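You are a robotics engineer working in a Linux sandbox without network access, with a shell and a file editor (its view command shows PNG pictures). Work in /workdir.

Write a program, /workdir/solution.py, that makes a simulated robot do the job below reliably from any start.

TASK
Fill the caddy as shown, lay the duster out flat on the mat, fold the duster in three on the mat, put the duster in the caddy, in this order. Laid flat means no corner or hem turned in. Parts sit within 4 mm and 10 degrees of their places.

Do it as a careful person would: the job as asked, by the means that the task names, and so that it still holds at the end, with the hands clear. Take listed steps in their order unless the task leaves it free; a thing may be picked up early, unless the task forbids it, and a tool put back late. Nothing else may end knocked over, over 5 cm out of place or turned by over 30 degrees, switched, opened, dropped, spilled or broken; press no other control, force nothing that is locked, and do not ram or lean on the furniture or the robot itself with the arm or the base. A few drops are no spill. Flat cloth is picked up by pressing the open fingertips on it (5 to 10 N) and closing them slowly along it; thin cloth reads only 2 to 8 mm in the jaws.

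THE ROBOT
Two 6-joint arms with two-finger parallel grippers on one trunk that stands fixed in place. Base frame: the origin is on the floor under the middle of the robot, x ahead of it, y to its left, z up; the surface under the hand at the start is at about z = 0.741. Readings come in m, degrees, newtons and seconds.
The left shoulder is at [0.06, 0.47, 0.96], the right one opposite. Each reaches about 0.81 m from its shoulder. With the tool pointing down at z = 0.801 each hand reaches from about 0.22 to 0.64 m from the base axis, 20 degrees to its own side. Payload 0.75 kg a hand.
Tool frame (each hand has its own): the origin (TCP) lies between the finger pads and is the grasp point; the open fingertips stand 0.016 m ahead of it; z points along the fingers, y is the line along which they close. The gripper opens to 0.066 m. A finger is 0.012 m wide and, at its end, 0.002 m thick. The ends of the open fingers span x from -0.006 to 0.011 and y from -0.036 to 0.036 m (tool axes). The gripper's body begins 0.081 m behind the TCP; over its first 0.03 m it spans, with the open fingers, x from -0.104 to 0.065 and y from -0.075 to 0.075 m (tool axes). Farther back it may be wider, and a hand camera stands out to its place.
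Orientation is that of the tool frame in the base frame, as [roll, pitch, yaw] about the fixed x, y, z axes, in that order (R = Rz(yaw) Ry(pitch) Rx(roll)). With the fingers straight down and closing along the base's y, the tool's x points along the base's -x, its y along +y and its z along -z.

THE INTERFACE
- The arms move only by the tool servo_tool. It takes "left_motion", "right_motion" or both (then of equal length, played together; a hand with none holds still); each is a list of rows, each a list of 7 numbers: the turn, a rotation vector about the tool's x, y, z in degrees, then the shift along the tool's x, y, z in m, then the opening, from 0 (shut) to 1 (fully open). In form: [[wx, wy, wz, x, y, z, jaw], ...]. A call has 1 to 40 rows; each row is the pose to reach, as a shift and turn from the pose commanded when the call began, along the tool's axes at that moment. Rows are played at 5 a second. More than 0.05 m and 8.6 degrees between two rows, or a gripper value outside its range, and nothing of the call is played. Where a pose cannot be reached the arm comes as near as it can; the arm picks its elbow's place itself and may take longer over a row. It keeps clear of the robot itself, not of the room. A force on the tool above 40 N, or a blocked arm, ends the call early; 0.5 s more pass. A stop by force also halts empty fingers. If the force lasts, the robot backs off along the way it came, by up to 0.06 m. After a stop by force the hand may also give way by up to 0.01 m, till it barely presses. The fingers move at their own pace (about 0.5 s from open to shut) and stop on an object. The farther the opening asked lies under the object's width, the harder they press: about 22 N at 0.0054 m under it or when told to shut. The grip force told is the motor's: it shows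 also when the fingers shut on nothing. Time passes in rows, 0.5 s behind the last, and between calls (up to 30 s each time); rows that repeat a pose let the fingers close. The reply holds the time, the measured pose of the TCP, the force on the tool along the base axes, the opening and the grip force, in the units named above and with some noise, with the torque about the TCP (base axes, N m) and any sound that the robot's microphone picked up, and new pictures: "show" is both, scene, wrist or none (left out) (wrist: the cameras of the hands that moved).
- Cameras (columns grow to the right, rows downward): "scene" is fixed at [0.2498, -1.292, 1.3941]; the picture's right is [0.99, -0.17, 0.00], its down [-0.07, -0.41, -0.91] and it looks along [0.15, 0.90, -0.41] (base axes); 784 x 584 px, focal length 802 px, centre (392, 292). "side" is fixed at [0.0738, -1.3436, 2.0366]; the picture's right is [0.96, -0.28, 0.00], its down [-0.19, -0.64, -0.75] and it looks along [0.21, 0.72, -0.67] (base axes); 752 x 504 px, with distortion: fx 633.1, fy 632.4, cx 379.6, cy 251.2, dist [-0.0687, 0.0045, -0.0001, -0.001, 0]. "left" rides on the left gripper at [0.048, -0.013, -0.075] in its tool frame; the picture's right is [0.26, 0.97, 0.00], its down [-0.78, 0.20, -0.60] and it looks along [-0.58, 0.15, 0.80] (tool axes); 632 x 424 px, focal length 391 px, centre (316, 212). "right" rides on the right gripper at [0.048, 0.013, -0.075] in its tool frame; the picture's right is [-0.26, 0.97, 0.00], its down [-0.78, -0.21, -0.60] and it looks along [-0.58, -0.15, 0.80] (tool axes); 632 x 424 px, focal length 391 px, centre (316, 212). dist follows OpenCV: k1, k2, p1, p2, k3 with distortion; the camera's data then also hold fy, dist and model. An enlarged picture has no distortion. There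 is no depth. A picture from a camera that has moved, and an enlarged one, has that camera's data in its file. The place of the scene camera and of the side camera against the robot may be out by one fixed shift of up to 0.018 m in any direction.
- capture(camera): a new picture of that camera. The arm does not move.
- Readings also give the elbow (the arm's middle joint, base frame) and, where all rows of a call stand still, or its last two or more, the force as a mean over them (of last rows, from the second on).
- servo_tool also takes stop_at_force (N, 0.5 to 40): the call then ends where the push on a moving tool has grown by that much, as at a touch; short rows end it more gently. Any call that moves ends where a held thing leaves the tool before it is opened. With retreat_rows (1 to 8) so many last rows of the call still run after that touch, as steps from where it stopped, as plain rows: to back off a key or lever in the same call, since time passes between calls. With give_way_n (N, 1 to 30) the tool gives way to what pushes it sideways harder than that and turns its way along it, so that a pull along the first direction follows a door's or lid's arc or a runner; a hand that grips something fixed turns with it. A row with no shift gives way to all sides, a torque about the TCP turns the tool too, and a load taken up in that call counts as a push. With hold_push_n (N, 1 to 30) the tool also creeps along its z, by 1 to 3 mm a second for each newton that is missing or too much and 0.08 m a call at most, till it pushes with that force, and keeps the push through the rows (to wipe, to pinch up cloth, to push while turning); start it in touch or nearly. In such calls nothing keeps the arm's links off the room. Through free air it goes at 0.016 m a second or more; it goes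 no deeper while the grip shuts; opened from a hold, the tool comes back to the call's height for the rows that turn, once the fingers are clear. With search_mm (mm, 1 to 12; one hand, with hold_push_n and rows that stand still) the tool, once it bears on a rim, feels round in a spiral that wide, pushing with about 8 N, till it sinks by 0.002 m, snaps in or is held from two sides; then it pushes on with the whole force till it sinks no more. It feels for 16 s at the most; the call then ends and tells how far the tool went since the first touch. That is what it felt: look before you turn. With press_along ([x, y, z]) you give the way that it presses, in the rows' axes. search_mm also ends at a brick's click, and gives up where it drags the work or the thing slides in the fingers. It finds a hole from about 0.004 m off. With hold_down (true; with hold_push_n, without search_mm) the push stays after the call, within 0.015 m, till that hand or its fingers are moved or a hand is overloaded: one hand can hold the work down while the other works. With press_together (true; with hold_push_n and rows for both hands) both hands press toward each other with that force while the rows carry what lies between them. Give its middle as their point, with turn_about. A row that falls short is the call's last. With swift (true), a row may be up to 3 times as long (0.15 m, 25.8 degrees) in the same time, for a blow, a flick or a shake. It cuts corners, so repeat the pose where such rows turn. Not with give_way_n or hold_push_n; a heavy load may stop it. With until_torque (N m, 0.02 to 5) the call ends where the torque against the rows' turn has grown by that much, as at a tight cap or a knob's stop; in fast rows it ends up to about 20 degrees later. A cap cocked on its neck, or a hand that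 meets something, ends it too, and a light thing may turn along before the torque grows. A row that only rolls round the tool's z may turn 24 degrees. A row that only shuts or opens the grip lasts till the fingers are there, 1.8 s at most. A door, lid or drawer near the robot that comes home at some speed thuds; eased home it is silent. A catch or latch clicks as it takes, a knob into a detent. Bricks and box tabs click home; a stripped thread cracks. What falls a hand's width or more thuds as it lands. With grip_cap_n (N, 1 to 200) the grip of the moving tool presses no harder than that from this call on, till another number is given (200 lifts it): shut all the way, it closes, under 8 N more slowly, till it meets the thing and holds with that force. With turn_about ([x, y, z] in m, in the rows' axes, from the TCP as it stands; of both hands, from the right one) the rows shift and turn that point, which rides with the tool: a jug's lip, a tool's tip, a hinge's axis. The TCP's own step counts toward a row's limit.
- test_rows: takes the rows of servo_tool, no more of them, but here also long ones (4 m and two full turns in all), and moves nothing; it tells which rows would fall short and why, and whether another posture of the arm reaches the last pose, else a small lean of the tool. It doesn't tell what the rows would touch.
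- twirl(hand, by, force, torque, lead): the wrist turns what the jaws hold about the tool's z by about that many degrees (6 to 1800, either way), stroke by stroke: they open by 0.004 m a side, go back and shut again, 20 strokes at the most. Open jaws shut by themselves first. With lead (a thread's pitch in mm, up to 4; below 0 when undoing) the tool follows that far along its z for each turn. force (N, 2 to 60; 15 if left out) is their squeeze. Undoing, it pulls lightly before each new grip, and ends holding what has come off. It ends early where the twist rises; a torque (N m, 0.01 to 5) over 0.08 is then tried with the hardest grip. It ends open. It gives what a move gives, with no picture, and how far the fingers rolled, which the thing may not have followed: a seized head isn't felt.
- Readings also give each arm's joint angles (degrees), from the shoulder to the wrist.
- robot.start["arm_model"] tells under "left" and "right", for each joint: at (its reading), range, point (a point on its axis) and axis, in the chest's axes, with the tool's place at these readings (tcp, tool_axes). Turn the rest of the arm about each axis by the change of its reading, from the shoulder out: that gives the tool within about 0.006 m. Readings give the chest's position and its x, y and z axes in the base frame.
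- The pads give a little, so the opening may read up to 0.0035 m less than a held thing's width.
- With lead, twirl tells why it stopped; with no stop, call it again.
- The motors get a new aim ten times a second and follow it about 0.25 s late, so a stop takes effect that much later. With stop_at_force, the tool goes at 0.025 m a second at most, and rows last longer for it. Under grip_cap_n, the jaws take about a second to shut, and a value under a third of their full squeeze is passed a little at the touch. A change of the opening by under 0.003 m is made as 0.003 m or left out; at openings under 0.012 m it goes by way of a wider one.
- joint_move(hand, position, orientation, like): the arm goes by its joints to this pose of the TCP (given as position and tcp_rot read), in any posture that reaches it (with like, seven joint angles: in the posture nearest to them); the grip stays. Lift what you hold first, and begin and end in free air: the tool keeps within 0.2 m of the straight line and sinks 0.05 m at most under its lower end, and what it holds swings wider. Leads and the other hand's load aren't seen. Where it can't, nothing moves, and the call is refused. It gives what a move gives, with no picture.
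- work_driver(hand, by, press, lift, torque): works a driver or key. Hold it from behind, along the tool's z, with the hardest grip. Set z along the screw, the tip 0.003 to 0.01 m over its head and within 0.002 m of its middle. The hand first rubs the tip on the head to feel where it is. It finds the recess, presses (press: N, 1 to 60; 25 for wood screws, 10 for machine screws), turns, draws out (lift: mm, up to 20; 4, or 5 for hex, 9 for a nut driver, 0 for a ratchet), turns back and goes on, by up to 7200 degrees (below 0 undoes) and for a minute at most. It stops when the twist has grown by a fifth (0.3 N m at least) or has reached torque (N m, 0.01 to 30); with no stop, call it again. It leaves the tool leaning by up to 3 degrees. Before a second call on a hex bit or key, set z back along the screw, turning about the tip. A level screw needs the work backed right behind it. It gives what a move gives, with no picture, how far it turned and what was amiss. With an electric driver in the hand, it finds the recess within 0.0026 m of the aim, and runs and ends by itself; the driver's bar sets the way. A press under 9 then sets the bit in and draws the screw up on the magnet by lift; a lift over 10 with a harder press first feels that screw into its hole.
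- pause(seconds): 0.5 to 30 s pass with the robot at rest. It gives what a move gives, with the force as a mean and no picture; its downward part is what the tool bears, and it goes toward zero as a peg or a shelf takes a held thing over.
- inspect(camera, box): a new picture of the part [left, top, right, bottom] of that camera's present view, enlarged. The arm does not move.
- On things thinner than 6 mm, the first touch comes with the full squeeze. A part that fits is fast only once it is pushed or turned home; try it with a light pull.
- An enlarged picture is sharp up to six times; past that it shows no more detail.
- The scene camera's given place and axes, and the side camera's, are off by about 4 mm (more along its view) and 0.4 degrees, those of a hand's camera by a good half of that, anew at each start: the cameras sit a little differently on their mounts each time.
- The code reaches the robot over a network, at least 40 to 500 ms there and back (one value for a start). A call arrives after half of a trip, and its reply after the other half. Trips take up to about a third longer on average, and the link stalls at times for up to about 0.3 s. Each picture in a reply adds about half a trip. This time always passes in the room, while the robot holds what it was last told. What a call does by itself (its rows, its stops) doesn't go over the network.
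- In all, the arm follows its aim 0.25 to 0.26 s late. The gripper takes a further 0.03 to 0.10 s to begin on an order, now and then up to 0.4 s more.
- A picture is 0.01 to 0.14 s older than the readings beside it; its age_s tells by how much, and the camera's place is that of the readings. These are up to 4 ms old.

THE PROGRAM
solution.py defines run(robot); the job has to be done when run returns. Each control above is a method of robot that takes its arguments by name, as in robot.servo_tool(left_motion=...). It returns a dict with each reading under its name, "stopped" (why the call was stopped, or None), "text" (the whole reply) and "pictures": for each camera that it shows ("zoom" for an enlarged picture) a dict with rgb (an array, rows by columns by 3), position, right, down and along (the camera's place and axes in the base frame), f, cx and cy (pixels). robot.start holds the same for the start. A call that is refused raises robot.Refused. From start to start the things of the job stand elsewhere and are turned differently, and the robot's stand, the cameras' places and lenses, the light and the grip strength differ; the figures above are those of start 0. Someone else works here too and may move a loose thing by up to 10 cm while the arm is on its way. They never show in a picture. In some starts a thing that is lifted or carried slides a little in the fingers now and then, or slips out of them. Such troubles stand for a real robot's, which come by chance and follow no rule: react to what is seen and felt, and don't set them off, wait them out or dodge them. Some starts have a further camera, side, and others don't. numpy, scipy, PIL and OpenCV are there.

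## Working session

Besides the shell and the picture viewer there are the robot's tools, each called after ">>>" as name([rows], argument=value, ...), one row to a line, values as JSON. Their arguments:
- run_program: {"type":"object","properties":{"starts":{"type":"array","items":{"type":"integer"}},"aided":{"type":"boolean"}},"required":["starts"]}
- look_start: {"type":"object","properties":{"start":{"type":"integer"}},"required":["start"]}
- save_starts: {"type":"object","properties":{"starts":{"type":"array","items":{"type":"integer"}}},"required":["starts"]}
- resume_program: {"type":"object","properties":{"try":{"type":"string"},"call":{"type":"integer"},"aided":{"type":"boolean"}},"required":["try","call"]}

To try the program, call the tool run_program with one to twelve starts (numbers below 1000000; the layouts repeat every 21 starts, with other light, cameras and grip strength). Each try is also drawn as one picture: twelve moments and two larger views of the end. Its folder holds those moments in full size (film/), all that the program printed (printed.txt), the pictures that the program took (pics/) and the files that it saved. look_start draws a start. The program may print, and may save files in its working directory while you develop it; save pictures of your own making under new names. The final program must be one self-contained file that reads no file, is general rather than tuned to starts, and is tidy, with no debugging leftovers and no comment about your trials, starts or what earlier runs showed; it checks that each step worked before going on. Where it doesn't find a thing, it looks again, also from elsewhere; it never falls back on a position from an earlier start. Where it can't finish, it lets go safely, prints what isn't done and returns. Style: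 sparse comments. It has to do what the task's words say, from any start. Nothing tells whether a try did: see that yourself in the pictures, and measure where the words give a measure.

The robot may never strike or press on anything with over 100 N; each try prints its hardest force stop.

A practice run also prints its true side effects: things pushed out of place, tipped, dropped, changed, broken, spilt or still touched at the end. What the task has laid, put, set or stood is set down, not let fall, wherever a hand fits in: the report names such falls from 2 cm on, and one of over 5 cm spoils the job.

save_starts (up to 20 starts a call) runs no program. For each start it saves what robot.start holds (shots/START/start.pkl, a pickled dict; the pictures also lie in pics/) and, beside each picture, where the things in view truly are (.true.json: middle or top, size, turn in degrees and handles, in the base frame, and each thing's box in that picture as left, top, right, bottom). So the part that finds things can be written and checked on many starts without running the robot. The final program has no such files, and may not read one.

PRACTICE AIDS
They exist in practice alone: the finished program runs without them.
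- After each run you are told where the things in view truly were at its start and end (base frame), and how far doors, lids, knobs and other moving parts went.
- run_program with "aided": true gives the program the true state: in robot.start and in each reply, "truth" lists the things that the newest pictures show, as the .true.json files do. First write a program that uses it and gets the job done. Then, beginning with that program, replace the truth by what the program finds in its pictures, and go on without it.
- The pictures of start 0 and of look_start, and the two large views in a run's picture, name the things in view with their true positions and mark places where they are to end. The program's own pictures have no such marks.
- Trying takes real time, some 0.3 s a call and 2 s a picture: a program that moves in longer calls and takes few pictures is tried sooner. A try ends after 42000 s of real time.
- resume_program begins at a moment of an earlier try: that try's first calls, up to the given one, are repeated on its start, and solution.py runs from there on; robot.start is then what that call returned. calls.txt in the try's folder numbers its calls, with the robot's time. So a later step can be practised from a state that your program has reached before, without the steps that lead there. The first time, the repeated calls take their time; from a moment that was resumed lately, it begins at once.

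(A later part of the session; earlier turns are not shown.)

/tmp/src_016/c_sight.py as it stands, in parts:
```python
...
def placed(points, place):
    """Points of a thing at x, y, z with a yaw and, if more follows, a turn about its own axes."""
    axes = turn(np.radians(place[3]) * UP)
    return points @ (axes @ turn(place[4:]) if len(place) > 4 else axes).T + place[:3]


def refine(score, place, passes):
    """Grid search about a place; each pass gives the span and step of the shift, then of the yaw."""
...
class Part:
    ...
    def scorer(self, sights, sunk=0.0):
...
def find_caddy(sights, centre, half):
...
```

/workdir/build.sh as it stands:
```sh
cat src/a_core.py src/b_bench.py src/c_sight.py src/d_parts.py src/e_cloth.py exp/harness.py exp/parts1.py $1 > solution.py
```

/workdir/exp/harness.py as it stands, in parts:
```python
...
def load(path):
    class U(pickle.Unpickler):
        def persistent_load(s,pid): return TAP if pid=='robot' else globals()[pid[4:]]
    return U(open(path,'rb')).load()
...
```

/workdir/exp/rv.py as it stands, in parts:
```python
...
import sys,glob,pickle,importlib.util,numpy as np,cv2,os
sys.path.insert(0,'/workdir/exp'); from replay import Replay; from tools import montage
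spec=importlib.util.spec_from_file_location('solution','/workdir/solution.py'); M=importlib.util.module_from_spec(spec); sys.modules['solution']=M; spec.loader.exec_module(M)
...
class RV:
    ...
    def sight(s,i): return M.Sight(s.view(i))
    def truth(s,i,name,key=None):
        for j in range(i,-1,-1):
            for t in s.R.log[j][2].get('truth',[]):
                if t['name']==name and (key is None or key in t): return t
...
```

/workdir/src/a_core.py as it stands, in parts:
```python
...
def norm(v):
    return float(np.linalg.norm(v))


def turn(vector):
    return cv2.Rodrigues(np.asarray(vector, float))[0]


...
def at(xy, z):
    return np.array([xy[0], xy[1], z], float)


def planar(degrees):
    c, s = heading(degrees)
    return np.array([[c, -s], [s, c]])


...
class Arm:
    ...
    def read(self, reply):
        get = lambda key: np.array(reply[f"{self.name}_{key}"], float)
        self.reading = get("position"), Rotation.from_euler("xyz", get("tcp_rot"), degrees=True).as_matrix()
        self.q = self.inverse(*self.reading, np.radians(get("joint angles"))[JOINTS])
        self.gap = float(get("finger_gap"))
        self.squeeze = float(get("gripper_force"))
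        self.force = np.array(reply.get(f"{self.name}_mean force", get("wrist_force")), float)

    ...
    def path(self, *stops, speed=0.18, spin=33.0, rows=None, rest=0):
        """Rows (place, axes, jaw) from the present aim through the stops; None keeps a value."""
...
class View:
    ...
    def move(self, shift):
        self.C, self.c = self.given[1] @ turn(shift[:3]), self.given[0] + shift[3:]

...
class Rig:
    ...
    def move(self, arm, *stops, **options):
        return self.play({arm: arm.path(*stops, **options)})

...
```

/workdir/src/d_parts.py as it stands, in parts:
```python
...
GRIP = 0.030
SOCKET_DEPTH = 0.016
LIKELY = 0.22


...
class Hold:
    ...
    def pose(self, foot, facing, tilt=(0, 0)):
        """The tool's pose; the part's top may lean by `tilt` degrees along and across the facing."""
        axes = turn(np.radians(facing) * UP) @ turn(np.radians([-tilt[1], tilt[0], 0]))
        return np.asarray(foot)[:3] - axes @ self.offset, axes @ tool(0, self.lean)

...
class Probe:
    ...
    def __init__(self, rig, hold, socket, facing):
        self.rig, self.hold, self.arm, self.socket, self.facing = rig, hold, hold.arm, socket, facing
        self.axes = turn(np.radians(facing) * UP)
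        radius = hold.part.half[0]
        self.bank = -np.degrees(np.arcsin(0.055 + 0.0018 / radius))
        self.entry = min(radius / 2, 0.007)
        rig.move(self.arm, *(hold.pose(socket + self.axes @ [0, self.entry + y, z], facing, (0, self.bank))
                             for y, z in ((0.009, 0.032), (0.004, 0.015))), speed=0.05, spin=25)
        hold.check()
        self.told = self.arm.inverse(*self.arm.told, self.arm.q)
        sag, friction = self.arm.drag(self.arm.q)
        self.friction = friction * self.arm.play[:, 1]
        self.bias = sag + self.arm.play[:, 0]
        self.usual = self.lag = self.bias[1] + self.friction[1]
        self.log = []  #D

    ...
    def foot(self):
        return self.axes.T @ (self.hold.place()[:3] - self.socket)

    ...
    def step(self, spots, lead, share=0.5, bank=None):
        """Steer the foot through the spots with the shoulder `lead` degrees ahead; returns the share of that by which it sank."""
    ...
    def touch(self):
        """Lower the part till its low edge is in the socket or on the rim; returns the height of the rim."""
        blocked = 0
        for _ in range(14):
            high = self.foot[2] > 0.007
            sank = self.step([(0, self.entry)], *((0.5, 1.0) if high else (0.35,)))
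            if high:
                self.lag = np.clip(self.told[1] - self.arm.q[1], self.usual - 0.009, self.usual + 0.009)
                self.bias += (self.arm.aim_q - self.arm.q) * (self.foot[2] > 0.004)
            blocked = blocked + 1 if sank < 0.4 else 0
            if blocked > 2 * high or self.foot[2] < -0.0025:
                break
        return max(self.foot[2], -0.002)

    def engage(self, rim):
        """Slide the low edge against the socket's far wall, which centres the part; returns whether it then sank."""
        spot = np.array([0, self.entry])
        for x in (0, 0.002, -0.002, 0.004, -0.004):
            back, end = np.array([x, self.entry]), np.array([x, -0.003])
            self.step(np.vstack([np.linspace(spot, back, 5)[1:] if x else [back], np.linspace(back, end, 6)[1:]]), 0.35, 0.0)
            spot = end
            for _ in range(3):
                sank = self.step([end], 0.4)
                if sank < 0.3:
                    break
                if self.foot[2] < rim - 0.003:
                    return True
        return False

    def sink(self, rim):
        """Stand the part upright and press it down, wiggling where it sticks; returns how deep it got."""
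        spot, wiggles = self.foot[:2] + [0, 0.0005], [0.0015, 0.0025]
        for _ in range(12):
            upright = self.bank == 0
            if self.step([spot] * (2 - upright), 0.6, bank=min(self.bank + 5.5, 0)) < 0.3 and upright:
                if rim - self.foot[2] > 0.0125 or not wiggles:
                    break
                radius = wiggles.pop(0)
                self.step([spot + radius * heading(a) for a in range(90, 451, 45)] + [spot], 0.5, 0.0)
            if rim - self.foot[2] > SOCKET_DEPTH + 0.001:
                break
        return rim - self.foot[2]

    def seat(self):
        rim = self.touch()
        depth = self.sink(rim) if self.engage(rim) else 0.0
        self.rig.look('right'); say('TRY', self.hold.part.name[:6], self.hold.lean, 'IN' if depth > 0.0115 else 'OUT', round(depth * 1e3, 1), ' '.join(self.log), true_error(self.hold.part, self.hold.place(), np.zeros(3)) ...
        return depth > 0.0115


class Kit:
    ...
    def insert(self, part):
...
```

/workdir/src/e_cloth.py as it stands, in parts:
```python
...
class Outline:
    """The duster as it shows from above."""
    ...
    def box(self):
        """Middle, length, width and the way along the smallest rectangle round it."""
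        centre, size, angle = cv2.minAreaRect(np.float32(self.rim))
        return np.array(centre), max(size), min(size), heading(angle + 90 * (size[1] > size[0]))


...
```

View /tmp/m.png

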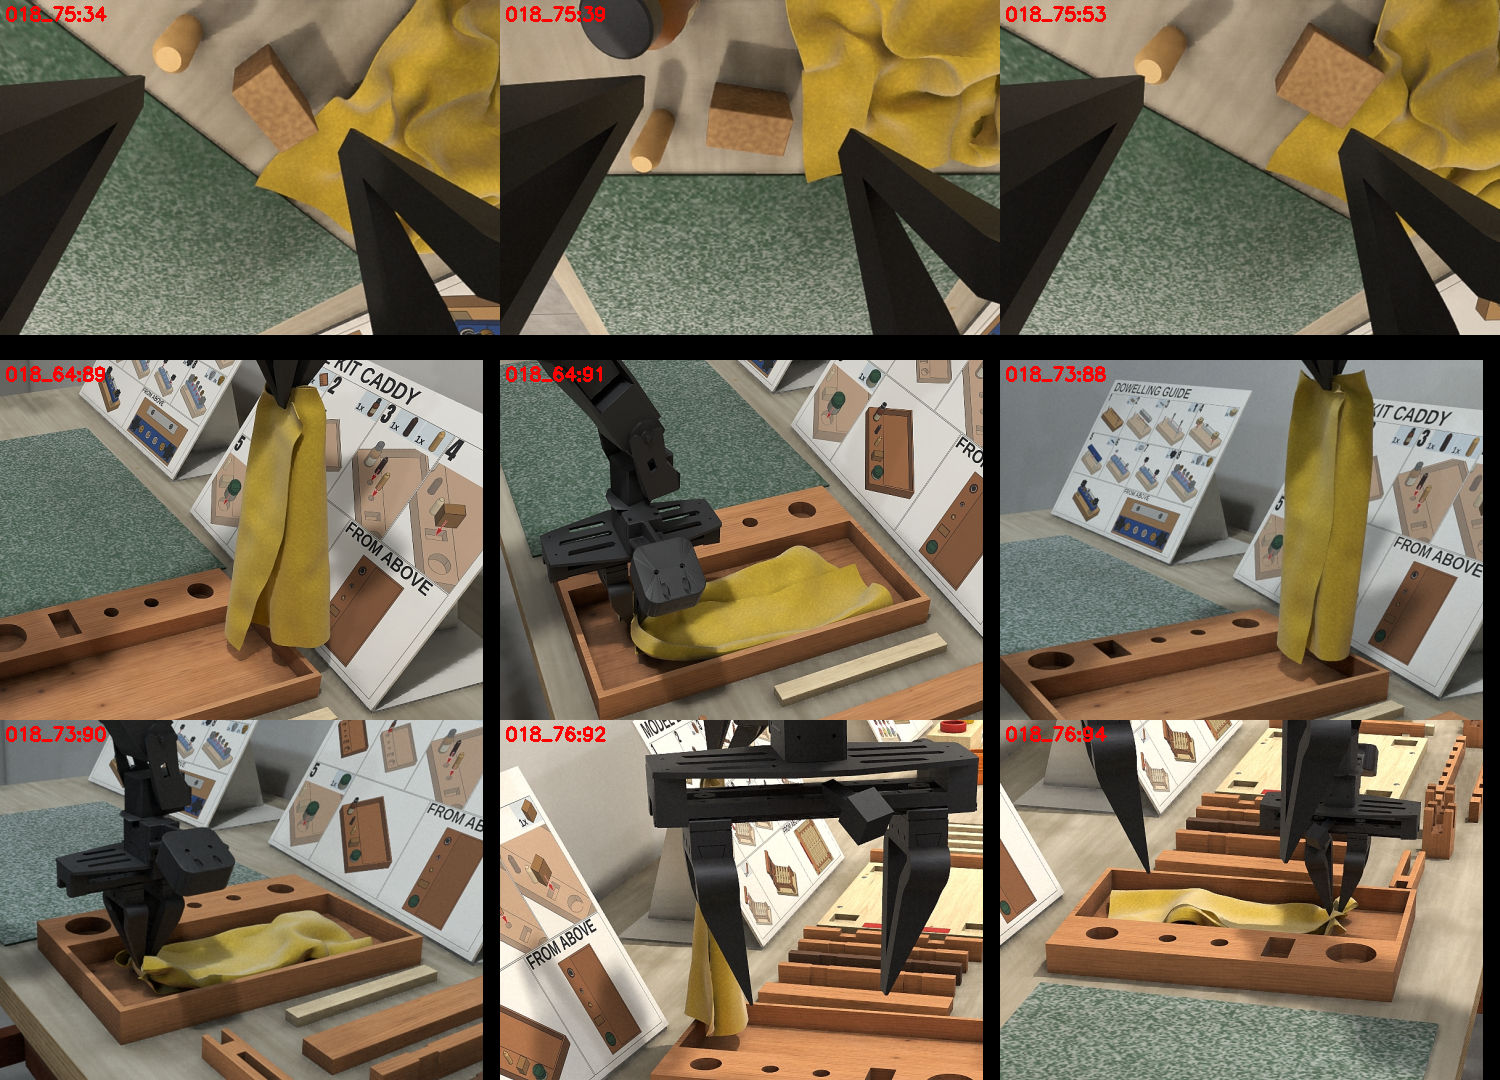

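```bash
cd /workdir && python3 - <<'E'
import sys; sys.path.insert(0,'exp')
from rv import *
import json
np.set_printoptions(linewidth=200)
for run,idx in json.load(open('/tmp/idx.json')):
    if run[-2:] in('64','65','86','73','75','76'):
        r=RV(run); a=r.rig.right; cad=r.truth(int(idx['end']),'caddy','top'); o=np.array(cad['top']); A=M.turn(np.radians(cad['yaw']+90)*M.UP)
        for t in('above','down','end'):
            i=int(idx[t]); a.read(r.R.log[i-1][2]); p,R=a.pose; tip=p+R@M.TIP-r.gauge
            c=np.array(r.truth(i,'duster')['own_corners'])
            print(run,t,'tip',((tip-o)@A*1e3).round().astype(int) if t!='end' else '',((c-o)@A*1e3).round().astype(int).tolist(),r.truth(i,'duster')['top_z'])
E
```

```text
018_64 above tip [124   0 291] [[148, 27, 44], [159, 35, 296], [118, -34, 295], [107, -6, 21]] 1.066
018_64 down tip [-112    4   19] [[130, 8, 16], [-92, 47, 21], [-119, -32, 19], [55, 40, 1]] 0.795
018_64 end tip  [[130, 9, 14], [-95, 45, 24], [-124, -31, 1], [54, 40, 1]] 0.777
018_65 above tip [126   2 278] [[175, 72, 46], [107, 23, 300], [115, -23, 275], [111, 30, 4]] 1.046
018_65 down tip [-90   6  18] [[142, 59, 22], [-110, 25, 40], [-94, -21, 14], [106, 37, 1]] 0.787
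018_65 end tip  [[138, 58, 19], [-132, 43, 18], [-109, -23, 1], [103, 36, 1]] 0.768
018_73 above tip [122  -2 289] [[139, 42, 33], [146, 32, 310], [111, -23, 288], [99, -18, 23]] 1.056
018_73 down tip [-109    5   17] [[139, 33, 2], [-110, 47, 35], [-122, -18, 20], [109, -19, 2]] 0.784
018_73 end tip  [[146, 31, 3], [-108, 44, 28], [-120, -21, 1], [109, -19, 2]] 0.779
018_75 above tip [130   2 288] [[149, 67, 34], [139, 42, 303], [99, -28, 281], [139, -3, 12]] 1.05
018_75 down tip [-102    3   17] [[123, 49, 12], [-86, 41, 35], [-125, -25, 1], [106, -7, 0]] 0.781
018_75 end tip  [[123, 49, 12], [-119, 48, 30], [-127, -27, 1], [106, -7, 0]] 0.78
018_76 above tip [127   1 277] [[129, 60, 35], [103, 29, 290], [123, -33, 267], [121, -40, 20]] 1.037
018_76 down tip [-88   4  18] [[130, 55, 13], [-109, 36, 36], [-98, -28, 9], [95, -45, 1]] 0.782
018_76 end tip  [[129, 57, 13], [-108, 45, 18], [-112, -29, 1], [95, -46, 1]] 0.78
018_86 above tip [124   0 290] [[153, 25, 26], [157, 23, 287], [117, -29, 291], [115, -50, 41]] 1.056
018_86 down tip [-107    4   18] [[145, 13, 5], [-87, 42, 26], [-116, -24, 22], [119, -52, 1]] 0.786
018_86 end tip  [[152, 12, 5], [-105, 48, 17], [-129, -30, 1], [124, -51, 1]] 0.775
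```

```bash
cd /workdir && grep -h 'TRY' runs/017_start{43,48,50}/notes.txt | cut -d' ' -f3- | sed -n '1,14p' | cut -c1-700; grep -h ' after ' runs/017_start*/notes.txt | sed 's/.*after \([0-9.]*\) \(\[[^]]*\]\).*/\1\2/' | tr '\n' ' '; grep -n -A6 'MISHAP' runs/016_start39/notes.txt | cut -c1-200 | tail -12
```

```text
TRY oil bo 0.0 IN 15.0 f10(-1.7,9.9,11.1|4) f10(-1.4,6.0,4.6|4) d10(0.2,6.2,3.4|5) s10(0.0,-1.8,1.9|6) d10(0.2,-1.7,-0.1|4) d5(0.0,-0.9,-4.1|4) d0(0.4,-1.1,-7.1|4) d0(0.8,-1.1,-11.3|3) d0(1.4,-0.7,-11.6|8) (0.754, 'tilt', 2, '')
TRY oil bo 0.0 IN 16.0 f10(-2.3,8.0,5.6|1) d10(0.3,6.8,4.4|4) s10(-1.9,-1.5,2.9|2) d10(-0.9,-1.4,2.5|4) s10(-0.4,-0.5,0.2|1) d10(-0.2,-0.8,-1.4|4) d5(-0.4,-1.2,-4.3|2) d0(0.7,-0.8,-6.8|4) d0(0.7,-0.5,-8.0|4) s0(-0.6,-1.3,-10.0|1) d0(-0.2,-1.8,-11.6|5) (0.754, 'tilt', 2, '')
TRY dark s 0.0 OUT 0.0 f16(-1.7,7.0,8.6|4) f16(-0.1,3.3,4.9|3) d16(0.9,3.0,2.5|4) d16(1.0,2.8,1.0|4) d16(0.8,2.9,-0.4|6) d16(0.9,2.9,-0.4|8) s16(0.5,-2.2,-2.0|3) d16(-0.6,-3.0,-2.8|4) s16(0.3,-1.3,-5.3|4) d16(0.4,-1.2,-5.3|10) s16(-0.1,-1.3,-5.4|6) d16(-0.1,-1.3,-5.4|6) s16(2.1,-0.5,-5.8|7) d16(2.0,-0.4,-5.8|10) s16(-1.2,-1.1,-5.9|5) d16(-1.4,-1.1,-6.0|4) (0.761, 'tilt', 15, '')
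TRY dark s 0.0 IN 14.8 f16(-1.0,4.9,9.9|4) f16(0.6,3.1,5.9|4) d16(1.1,3.3,4.0|5) d16(1.4,3.3,2.8|5) d16(1.5,3.3,2.7|9) s16(0.0,0.1,2.7|5) d16(0.1,-0.4,2.6|5) s16(0.5,-1.3,-0.6|3) d16(0.5,-1.2,-2.3|8) d11(1.3,-0.8,-4.5|10) d5(0.1,-0.7,-10.4|4) d0(0.5,-0.4,-12.0|9) d0(1.0,-0.3,-12.1|11) (0.754, 'tilt', 1, '')
TRY pale s 0.0 OUT 0.0 f16(-0.0,5.9,10.9|5) f16(-0.5,3.6,7.1|4) f16(-0.7,3.1,3.8|6) d16(-0.5,3.0,1.5|5) d16(-0.3,3.4,-0.5|5) d16(-0.3,3.3,-2.9|5) s16(-1.9,0.5,-4.8|4) d16(-1.9,0.4,-4.9|9) s16(0.5,1.0,-5.2|6) d16(0.5,1.1,-5.2|8) s16(-3.4,-1.0,-5.5|5) d16(-3.3,-1.0,-5.5|6) s16(1.4,0.1,-6.4|5) d16(1.4,0.1,-6.4|11) s16(-3.2,0.1,-6.4|6) d16(-3.3,0.0,-6.4|6) (0.76, 'tilt', 18, '')
TRY pale s 0.0 OUT 0.0 f16(-0.7,5.3,11.3|5) f16(1.2,3.6,8.2|5) f16(-0.4,4.2,5.1|5) d16(-1.8,3.4,0.9|3) d16(-0.8,3.4,0.8|11) s16(-1.3,-0.1,0.7|7) d16(-1.3,-0.7,0.7|7) s16(-0.0,-0.8,-0.6|5) d16(0.7,-1.5,-1.3|10) s16(-1.1,-2.1,-1.4|6) d16(-1.2,-2.3,-1.5|7) s16(-1.7,-1.4,-5.9|2) d16(0.3,-1.1,-6.5|13) s16(-3.7,-1.5,-7.1|8) d16(-3.9,-1.7,-7.1|8) (0.76, 'tilt', 22, '')
TRY pale s 0.0 OUT 0.0 f16(-1.4,4.3,10.7|4) f16(-0.3,3.8,7.3|5) f16(1.5,2.8,4.7|4) d16(0.4,3.4,2.1|3) d16(-0.4,3.5,0.4|6) d16(0.6,3.9,-0.1|10) s16(-0.7,1.5,0.2|7) d16(-0.7,1.3,0.2|6) s16(1.0,1.5,-0.9|5) d16(2.5,-0.1,-2.0|7) d16(3.1,-0.3,-2.5|9) s16(-1.8,-0.4,-2.9|5) d16(-1.8,-0.5,-2.9|6) s16(-0.0,0.8,-6.8|2) d16(0.9,0.9,-7.0|13) s16(-3.7,0.3,-7.2|4) d16(-3.9,0.1,-7.2|6) (0.76, 'tilt', 22, '')
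TRY pale s 0.0 OUT 0.0 f16(-0.4,6.4,11.1|4) f16(1.1,4.9,8.6|4) f16(-0.2,0.9,4.0|2) d16(-1.1,0.9,1.5|4) d16(-0.8,1.9,-0.1|6) d16(0.4,2.3,-0.8|5) s16(-1.9,-1.8,-1.7|2) d16(-1.7,-1.9,-2.8|5) d16(-0.8,-1.6,-3.2|7) s16(-1.0,-1.4,-5.4|3) d16(-0.7,-1.4,-5.6|10) s16(-1.6,-2.0,-5.6|4) d16(-1.6,-1.9,-5.6|6) s16(0.6,-0.8,-6.1|6) d16(1.0,-0.7,-6.2|13) s16(-2.3,-1.2,-6.2|5) d16(-2.3,-1.3,-6.2|7) (0.761, 'tilt', 16, '')
TRY pale s 0.0 IN 14.9 f16(-1.3,4.6,12.1|4) f16(0.3,4.3,9.6|4) f16(0.2,3.3,6.1|3) d16(-0.2,3.1,4.4|4) d16(-0.7,3.2,1.6|4) d16(0.2,3.1,0.3|6) d16(0.8,3.3,-0.2|9) s16(0.8,-0.1,-0.6|4) d16(0.5,-0.6,-0.6|6) s16(0.2,1.4,-3.9|2) d16(0.4,1.6,-4.7|8) d11(0.4,1.7,-7.9|15) d5(0.1,1.8,-13.2|5) d0(0.5,1.9,-14.7|9) d0(1.5,1.8,-15.1|12) (0.754, 'tilt', 0, '')
TRY cork b 0.0 IN 14.4 f8(-0.9,8.6,11.6|5) f8(0.6,5.6,9.1|6) f8(-0.2,7.6,5.9|5) d8(-1.3,7.0,3.5|4) d8(-2.2,6.8,1.2|6) d8(-2.1,6.9,-0.3|11) d8(-2.1,7.0,-0.4|15) s8(-2.7,-2.1,-2.9|3) d8(-2.5,-1.8,-5.5|6) d2(-2.5,-2.0,-8.0|4) d0(-2.9,-1.8,-11.0|5) d0(-3.1,-1.5,-13.9|7) d0(-2.7,-1.5,-14.7|15) (0.754, 'tilt', 1, (0.7))
TRY cork b 0.0 IN 14.0 f8(-0.4,8.1,12.3|2) f8(-0.9,6.7,9.1|4) f8(-0.5,6.2,5.9|5) d8(0.4,6.5,4.3|4) d8(0.4,6.4,4.0|10) s8(-0.6,-1.6,3.1|3) d8(0.3,-1.4,2.0|7) d8(0.3,-1.1,1.3|5) d8(0.3,-1.0,1.2|6) s8(-0.0,-1.5,-0.9|1) d8(1.4,-1.7,-2.2|6) d2(0.9,-0.6,-4.8|5) d0(0.8,-1.0,-7.7|4) d0(0.5,-0.6,-9.7|4) d0(0.7,-0.6,-10.0|12) (0.754, 'tilt', 0, (-1.0))
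TRY beeswa 0.0 IN 18.2 f8(-1.2,8.4,12.1|6) f8(-1.4,5.3,9.1|3) f8(-0.5,6.5,7.0|5) d8(1.6,8.7,6.7|6) s8(-1.6,-2.2,4.7|1) d8(-1.2,-2.3,3.9|15) d8(-1.0,-2.2,3.9|14) s8(2.7,0.2,2.4|2) d8(2.9,0.3,2.2|10) s8(-1.2,-1.7,0.3|2) d8(-0.7,-1.5,-0.8|6) d2(1.2,-0.2,-2.9|5) d0(1.0,0.3,-4.9|6) d0(0.9,0.3,-6.7|6) d0(1.0,0.5,-8.1|5) d0(1.0,0.5,-9.9|6) d0(1.1,0.8,-11.4|6) (0.757, 'tilt', 2, '')
TRY beeswa 0.0 IN 14.5 f8(-1.6,7.6,12.0|5) f8(-0.6,6.5,9.7|5) f8(0.2,6.0,7.3|5) f8(-0.1,6.6,5.2|5) d8(-0.0,7.4,3.6|2) d8(-1.2,7.2,2.0|9) d8(-1.1,7.3,1.8|15) s8(-1.1,-0.7,0.2|2) d8(-0.8,-1.2,-1.7|5) d2(-2.8,-0.6,-4.2|5) d0(-2.1,-0.4,-6.8|5) d0(-1.7,-0.5,-8.8|6) d0(-1.7,-0.2,-11.4|6) d0(-1.4,-0.1,-12.3|13) d0(-0.8,-0.1,-12.8|17) (0.753, 'tilt', 3, '')
TRY oil bo 1.0 IN 16.3 f10(-1.9,9.4,7.4|4) f10(-2.6,6.8,3.0|6) d10(-2.4,6.8,2.9|8) s10(-4.3,-1.2,-1.1|2) d10(-2.7,-1.5,-4.8|4) d5(-3.5,-1.1,-9.4|4) d0(-2.4,-1.3,-13.3|5) d0(-1.9,-1.3,-13.4|8) (0.754, 'tilt', 0, '')
0.15[-2.8 -2.1] 0.29[-3. -1.4] 0.54[-3.5 -0.5] 0.35[-3.1 -0.8] 0.28[3.2 -1.4] 0.19[-0.2 -2.1] 0.36[-2.8 -0.4] 0.43[-1.8 1.6] 0.31[0.6 -0.7] 0.31[0.5 -1.1] 0.16[-3.8 -2.8] 0.38[-3. -0.4] 0.52[-3.8 -2.4] 0.36[-3.5 -2.5] 0.27[1.5 -2.4] 0.19[1.2 -2.8] 0.35[-4.4 -1.8] 0.51[-4.1 -1.4] 0.35[-1.1 -2.1] 0.31[-2.1 -4.1] [413 t=533] STOPPED stopped in row 1 (right hand): the force on the tool passed its limit at 40 N (the readings are from after the stop); the commanded pose is now the me 0.1[-0.8 -1.1] 0.35[-1.4 -0.1] 0.46[-2.4 -0.1] 0.43[-1.4 -2.4] 0.3[-2.1 -3.4] 0.18[-0.5 1.5] 0.4[-2.1 -2.1] 0.53[-6.1 -3.4] 0.33[-3.1 -1.8] 0.31[0.9 -3.1] 0.19[1.6 -1.1] 0.36[-2.1 -1.1] 0.41[-3.1 -1.1] 0.37[-0.1 -0.8] 0.33[3.2 1.2] 0.2[-0.4 -3.1] 0.37[-1.8 0.9] 0.46[-2.4 -0.4] 0.31[0.5 -0.8] 0.27[0.9 -2.5] 0.1[-1.5 -1.8] 0.43[-1.7 -1.1] 0.55[-1.5 -0.5] 0.34[0.9 -2.1] 0.29[3.5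 -0.4] 0.21[-3.7 -2.8] 0.39[-4.1 -1.8] 0.46[-2.2 -2.5] 0.38[-4.5 -2.1] 0.23[-1.8 -5. ] 0.2[1.5 -2.8] 0.46[-1.8 -0.1] 0.45[-3.8 -1.8] 0.34[-3.1 -2.1] 0.31[-2.1 -0.8] 0.17[-1.1 -4.1] 0.37[-2.5 -0.8] 0.52[-2.8 -0.4] 0.34[-2.5 -2.8] 0.31[-0.5 -2.8] 127-[325 t=443] note cork block 0.42 [0.3196 0.2735 0.74 -83.5 ] ('TRUE', ([2., 0.]), 'z', 0, 0.74, 'tilt', 0, (-0.5))
128-[328 t=447] note cork block 0.44 [0.3195 0.2742 0.74 -83.5 ] ('TRUE', ([2., 1.]), 'z', 0, 0.74, 'tilt', 0, (-0.5))
129-[329 t=449] grasp left p [0.3197 0.2702 0.7779] err [-0.2 -0.6 -0.1] [0. 0.1 -0.5] F [1. -1.5 4.5] gap 0.0377 0.0
130-[330 t=451] shut left p [0.32 0.2707 0.7765] err [0.1 0. -1.5] [0.1 0.1 -0.1] F [-0.7 0.2 4.9] gap 0.0227 32.5
--
181:[444 t=612] MISHAP the beeswax tin is not in the hand
182-[446 t=615] view left -3.2
183-[448 t=618] note beeswax tin 0.0 None 
184-[448 t=618] view left 0.4
185-[450 t=620] note beeswax tin 0.04 None 
186-[450 t=620] view right 0.4
187-[452 t=624] note beeswax tin 0.53 [0.3599 -0.1131 0.743 0. ] ('TRUE', ([-1., 1.]), 'z', 0, 0.743, 'tilt', 0, '')
```

```bash
cd /workdir && python3 - <<'E'
def sub(f,a,b,n=1):
    s=open(f).read(); assert s.count(a)>=1,(f,a); open(f,'w').write(s.replace(a,b) if n==0 else s.replace(a,b,n))
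D='src/d_parts.py'
sub(D,'''        radius = hold.part.half[0]
        self.bank = -np.degrees(np.arcsin(0.055 + 0.0018 / radius))
        self.entry = min(radius / 2, 0.007)
        rig.move(self.arm, *(hold.pose(socket + self.axes @ [0, self.entry + y, z], facing, (0, self.bank))
                             for y, z in ((0.009, 0.032), (0.004, 0.015))), speed=0.05, spin=25)''','''        self.bank = -np.degrees(np.arcsin(0.055 + 0.0018 / hold.part.half[0]))
        rig.move(self.arm, *(hold.pose(socket + self.axes @ [0, ENTRY + y, z], facing, (0, self.bank))
                             for y, z in ((0.009, 0.032), (0.004, 0.015))), speed=0.05, spin=25)''')
sub(D,'SOCKET_DEPTH = 0.016\n','SOCKET_DEPTH = 0.016\nENTRY = 0.0065\n')
sub(D,'[(0, self.entry)]','[(0, ENTRY)]')
s=open(D).read(); i=s.index('        spot = np.array([0, self.entry])'); j=s.index('    def sink(')
s=s[:i]+'''        spot = np.array([0, ENTRY])
        for end in np.array([[0, -3.5], [1.5, -5], [-1.5, -5], [3, -6.5], [-3, -6.5]]) / 1000:
            back = np.array([end[0], ENTRY])
            self.step(np.vstack([np.linspace(spot, back, 5)[1:] if end[0] else [back], np.linspace(back, end, 6)[1:]]), 0.35)
            spot = end
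            for _ in range(3):
                sank = self.step([end], 0.4)
                if rim - self.foot[2] > (0.002 if sank < 0.3 else 0.003):
                    return True
                if sank < 0.3:
                    break
        return False

'''+s[j:]
open(D,'w').write(s)
sub(D,'self.foot[:2] + [0, 0.0005]','self.foot[:2] - [0, 0.0005]')
sub(D,"'IN' if depth > 0.0115 else","'IN' if depth > 0.010 else")
sub(D,'return depth > 0.0115','return depth > 0.010')
E
sh build.sh exp/e14.py
cat > exp/t_chk.py <<'E'
import sys; sys.path.insert(0,'/workdir/exp')
from rv import *
import re
np.set_printoptions(linewidth=200,suppress=True,precision=3)
def gaps(o):
    c,l,w,a=o.box(); B=[c+a*l/2*i+M.planar(90)@a*w/2*j for i in(-1,1) for j in(-1,1)]
    return [int(round(np.linalg.norm(o.rim-b,axis=1).min()*1e3)) for b in B]
for d in sorted(glob.glob('/workdir/runs/01[78]_start*')):
    run=d.split('/')[-1].replace('_start','_'); r=RV(run); L=open(d+'/notes.txt').read().split('\n'); out=[]
    for k,l in enumerate(L):
        m=re.match(r'\[(\d+) t=\d+\] see (\S+)',l)
        if m and r.R.log[int(m[1])-1][0]=='capture' and (float(m[2])>0.9 or 'folded' in L[k+2]):
            i=int(m[1]); o=M.Outline([r.sight(i-1),r.sight(i)],np.array([0.45,0]),(0.32,0.32))
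            out.append(f"T{L[k+1].split()[-2]} a{o.area/0.0784:.3f} {o.box()[1]:.3f}x{o.box()[2]:.3f} {gaps(o)} v{o.true.mean():.2f}")
    print(run,' | '.join(out))
E
python3 exp/t_chk.py
```

```text
017_42 T1.0 a0.991 0.290x0.287 [19, 2, 12, 13] v1.00 | T1.0 a0.990 0.292x0.285 [20, 3, 11, 13] v1.00 | T1.0 a0.990 0.292x0.285 [21, 3, 11, 13] v1.00 | T0.99 a0.947 0.291x0.286 [11, 11, 2, 31] v1.00 | T0.35 a0.336 0.297x0.098 [10, 10, 4, 14] v1.00
017_43 T1.0 a0.969 0.285x0.282 [10, 5, 12, 7] v1.00 | T0.37 a0.353 0.295x0.105 [9, 8, 8, 14] v1.00
017_44 T1.0 a0.961 0.288x0.281 [12, 5, 13, 15] v1.00 | T0.36 a0.341 0.298x0.101 [9, 11, 5, 15] v1.00
017_45 T1.0 a0.980 0.286x0.284 [13, 4, 10, 8] v1.00 | T0.38 a0.355 0.295x0.105 [12, 6, 10, 19] v1.00
017_46 T1.0 a0.982 0.288x0.287 [18, 4, 13, 9] v1.00 | T0.99 a0.941 0.286x0.284 [21, 14, 12, 12] v1.00 | T0.59 a0.504 0.281x0.177 [7, 30, 7, 18] v0.76
017_47 T1.0 a0.989 0.291x0.287 [22, 1, 13, 10] v1.00 | T1.0 a0.982 0.292x0.285 [30, 2, 13, 10] v1.00
017_48 T1.0 a0.966 0.284x0.283 [8, 6, 12, 10] v1.00 | T0.36 a0.342 0.299x0.100 [12, 13, 7, 11] v1.00
017_49 T1.0 a0.985 0.291x0.286 [19, 2, 11, 12] v1.00 | T1.0 a0.965 0.285x0.284 [15, 4, 12, 9] v1.00 | T0.35 a0.335 0.297x0.097 [8, 10, 5, 7] v1.00
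017_50 T1.0 a0.987 0.291x0.286 [15, 2, 10, 12] v1.00 | T1.0 a0.958 0.285x0.283 [21, 13, 11, 11] v1.00 | T0.36 a0.337 0.297x0.099 [9, 12, 4, 10] v1.00
017_51 T0.52 a0.092 0.173x0.063 [5, 27, 23, 22] v0.53
017_58 T1.0 a0.966 0.283x0.283 [14, 6, 12, 8] v1.00 | T0.34 a0.329 0.292x0.097 [3, 4, 6, 11] v1.00
017_59 T1.0 a0.983 0.289x0.284 [19, 1, 13, 12] v1.00 | T0.95 a0.902 0.291x0.283 [10, 13, 2, 45] v1.00 | T1.0 a0.983 0.295x0.285 [16, 13, 2, 21] v1.00 | T0.37 a0.354 0.295x0.102 [14, 5, 4, 15] v1.00
018_64 T1.0 a0.965 0.284x0.282 [8, 8, 3, 12] v1.00 | T0.36 a0.342 0.298x0.098 [4, 6, 14, 15] v1.00
018_65 T1.0 a0.963 0.286x0.283 [9, 12, 9, 19] v1.00 | T0.36 a0.340 0.293x0.098 [8, 7, 3, 13] v1.00
018_66 T1.0 a0.969 0.286x0.281 [7, 6, 7, 8] v1.00 | T0.35 a0.339 0.294x0.098 [5, 6, 3, 15] v1.00
018_69 T0.99 a0.959 0.283x0.282 [10, 7, 9, 8] v1.00 | T0.36 a0.336 0.294x0.102 [11, 15, 6, 9] v1.00
018_72 T0.99 a0.967 0.285x0.282 [9, 4, 10, 8] v1.00 | T0.38 a0.357 0.296x0.101 [6, 6, 7, 13] v1.00
018_73 T1.0 a0.976 0.288x0.285 [11, 11, 2, 17] v1.00 | T0.37 a0.355 0.296x0.100 [6, 5, 3, 22] v1.00
018_75 T1.0 a0.964 0.285x0.283 [8, 12, 7, 8] v1.00 | T0.36 a0.347 0.300x0.099 [7, 6, 8, 13] v1.00
018_76 T1.0 a0.966 0.286x0.283 [10, 8, 8, 9] v1.00 | T0.38 a0.350 0.296x0.099 [8, 4, 9, 12] v1.00
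018_78 T1.0 a0.976 0.287x0.284 [8, 11, 4, 5] v1.00 | T0.35 a0.333 0.298x0.100 [4, 8, 5, 12] v1.00
018_79 T1.0 a0.958 0.286x0.281 [10, 9, 7, 13] v1.00 | T0.38 a0.353 0.300x0.099 [7, 4, 5, 20] v1.00
018_85 T1.0 a0.968 0.285x0.282 [7, 11, 5, 10] v1.00 | T0.37 a0.352 0.296x0.103 [9, 9, 6, 23] v1.00
018_86 T1.0 a0.959 0.286x0.281 [7, 8, 4, 10] v1.00 | T0.38 a0.358 0.298x0.101 [7, 10, 6, 15] v1.00
```

```bash
cd /workdir && cat > exp/t_seat.py <<'E'
import sys; sys.path.insert(0,'/workdir/exp')
from rv import *
import re
for d in sorted(glob.glob('/workdir/runs/017_start*'))+sorted(glob.glob('/workdir/runs/018_start*'))[:5]:
    run=d.split('/')[-1].replace('_start','_'); r=RV(run); L=open(d+'/notes.txt').read().split('\n')
    l=[l for l in L if '] caddy ' in l][-1]; i=int(l[1:].split()[0]); s=r.sight(i)
    fit,r.kit.caddy=M.find_caddy([s],r.kit.caddy[:2],(0.1,0.1)); out=[]
    for p in M.PARTS:
        seat=np.r_[M.placed(M.at(p.socket,-0.016),r.kit.caddy),r.kit.caddy[3]+90]
        f=[M.refine(p.scorer([s],0.016-h),seat+[0,0,h,0],[(0.002,0.0004,0,1)])[0] for h in(0,0.008,0.016)]
        out.append('%s %.2f %.2f %.2f'%(p.name[:4],*f))
    print(run,'%.2f'%fit,' | '.join(out))
E
python3 exp/t_seat.py
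```

```text
017_42 0.60 oil  0.19 0.12 0.09 | dark 0.24 0.14 0.12 | pale 0.50 0.43 0.31 | cork 0.48 0.41 0.28 | bees 0.47 0.38 0.33
017_43 0.69 oil  0.25 0.17 0.16 | dark 0.31 0.21 0.17 | pale 0.48 0.39 0.29 | cork 0.47 0.42 0.36 | bees 0.50 0.39 0.31
017_44 0.61 oil  0.21 0.12 0.12 | dark 0.29 0.18 0.15 | pale 0.43 0.39 0.30 | cork 0.41 0.36 0.30 | bees 0.46 0.35 0.29
017_45 0.63 oil  0.20 0.12 0.09 | dark 0.35 0.29 0.18 | pale 0.51 0.47 0.40 | cork 0.51 0.48 0.43 | bees 0.32 0.30 0.27
017_46 0.65 oil  0.18 0.07 0.03 | dark 0.30 0.18 0.17 | pale 0.53 0.40 0.32 | cork 0.47 0.38 0.25 | bees 0.49 0.35 0.27
017_47 0.69 oil  0.25 0.18 0.16 | dark 0.34 0.27 0.18 | pale 0.54 0.45 0.38 | cork 0.46 0.44 0.39 | bees 0.48 0.37 0.31
017_48 0.59 oil  0.26 0.19 0.16 | dark 0.34 0.22 0.21 | pale 0.43 0.36 0.27 | cork 0.38 0.37 0.34 | bees 0.56 0.40 0.30
017_49 0.62 oil  0.21 0.16 0.12 | dark 0.30 0.21 0.16 | pale 0.24 0.17 0.13 | cork 0.33 0.34 0.30 | bees 0.47 0.39 0.32
017_50 0.63 oil  0.13 0.06 0.01 | dark 0.36 0.25 0.23 | pale 0.53 0.42 0.33 | cork 0.44 0.37 0.24 | bees 0.53 0.39 0.33
017_51 0.66 oil  0.26 0.19 0.16 | dark 0.32 0.24 0.17 | pale 0.50 0.43 0.37 | cork 0.49 0.49 0.41 | bees 0.44 0.36 0.31
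017_58 0.65 oil  0.20 0.11 0.13 | dark 0.40 0.27 0.23 | pale 0.45 0.43 0.34 | cork 0.45 0.45 0.42 | bees 0.58 0.42 0.31
017_59 0.63 oil  0.22 0.14 0.13 | dark 0.31 0.20 0.18 | pale 0.50 0.38 0.29 | cork 0.50 0.40 0.29 | bees 0.55 0.41 0.33
018_64 0.83 oil  -0.01 -0.02 0.01 | dark 0.07 0.07 0.06 | pale 0.09 0.08 0.07 | cork 0.09 0.07 0.07 | bees 0.11 0.07 0.06
018_65 0.81 oil  0.02 0.02 0.01 | dark 0.08 0.07 0.07 | pale 0.03 0.03 0.02 | cork 0.05 0.04 0.06 | bees 0.09 0.08 0.07
018_66 0.80 oil  0.02 -0.00 -0.02 | dark 0.06 0.05 0.05 | pale 0.06 0.06 0.05 | cork 0.08 0.06 0.06 | bees 0.10 0.07 0.06
018_69 0.79 oil  0.05 0.00 -0.02 | dark 0.06 0.06 0.05 | pale -0.01 -0.01 -0.01 | cork -0.01 -0.03 -0.03 | bees 0.11 0.07 0.06
018_72 0.83 oil  0.01 0.01 -0.03 | dark 0.07 0.07 0.06 | pale 0.08 0.07 0.07 | cork 0.10 0.07 0.06 | bees 0.10 0.08 0.07
```

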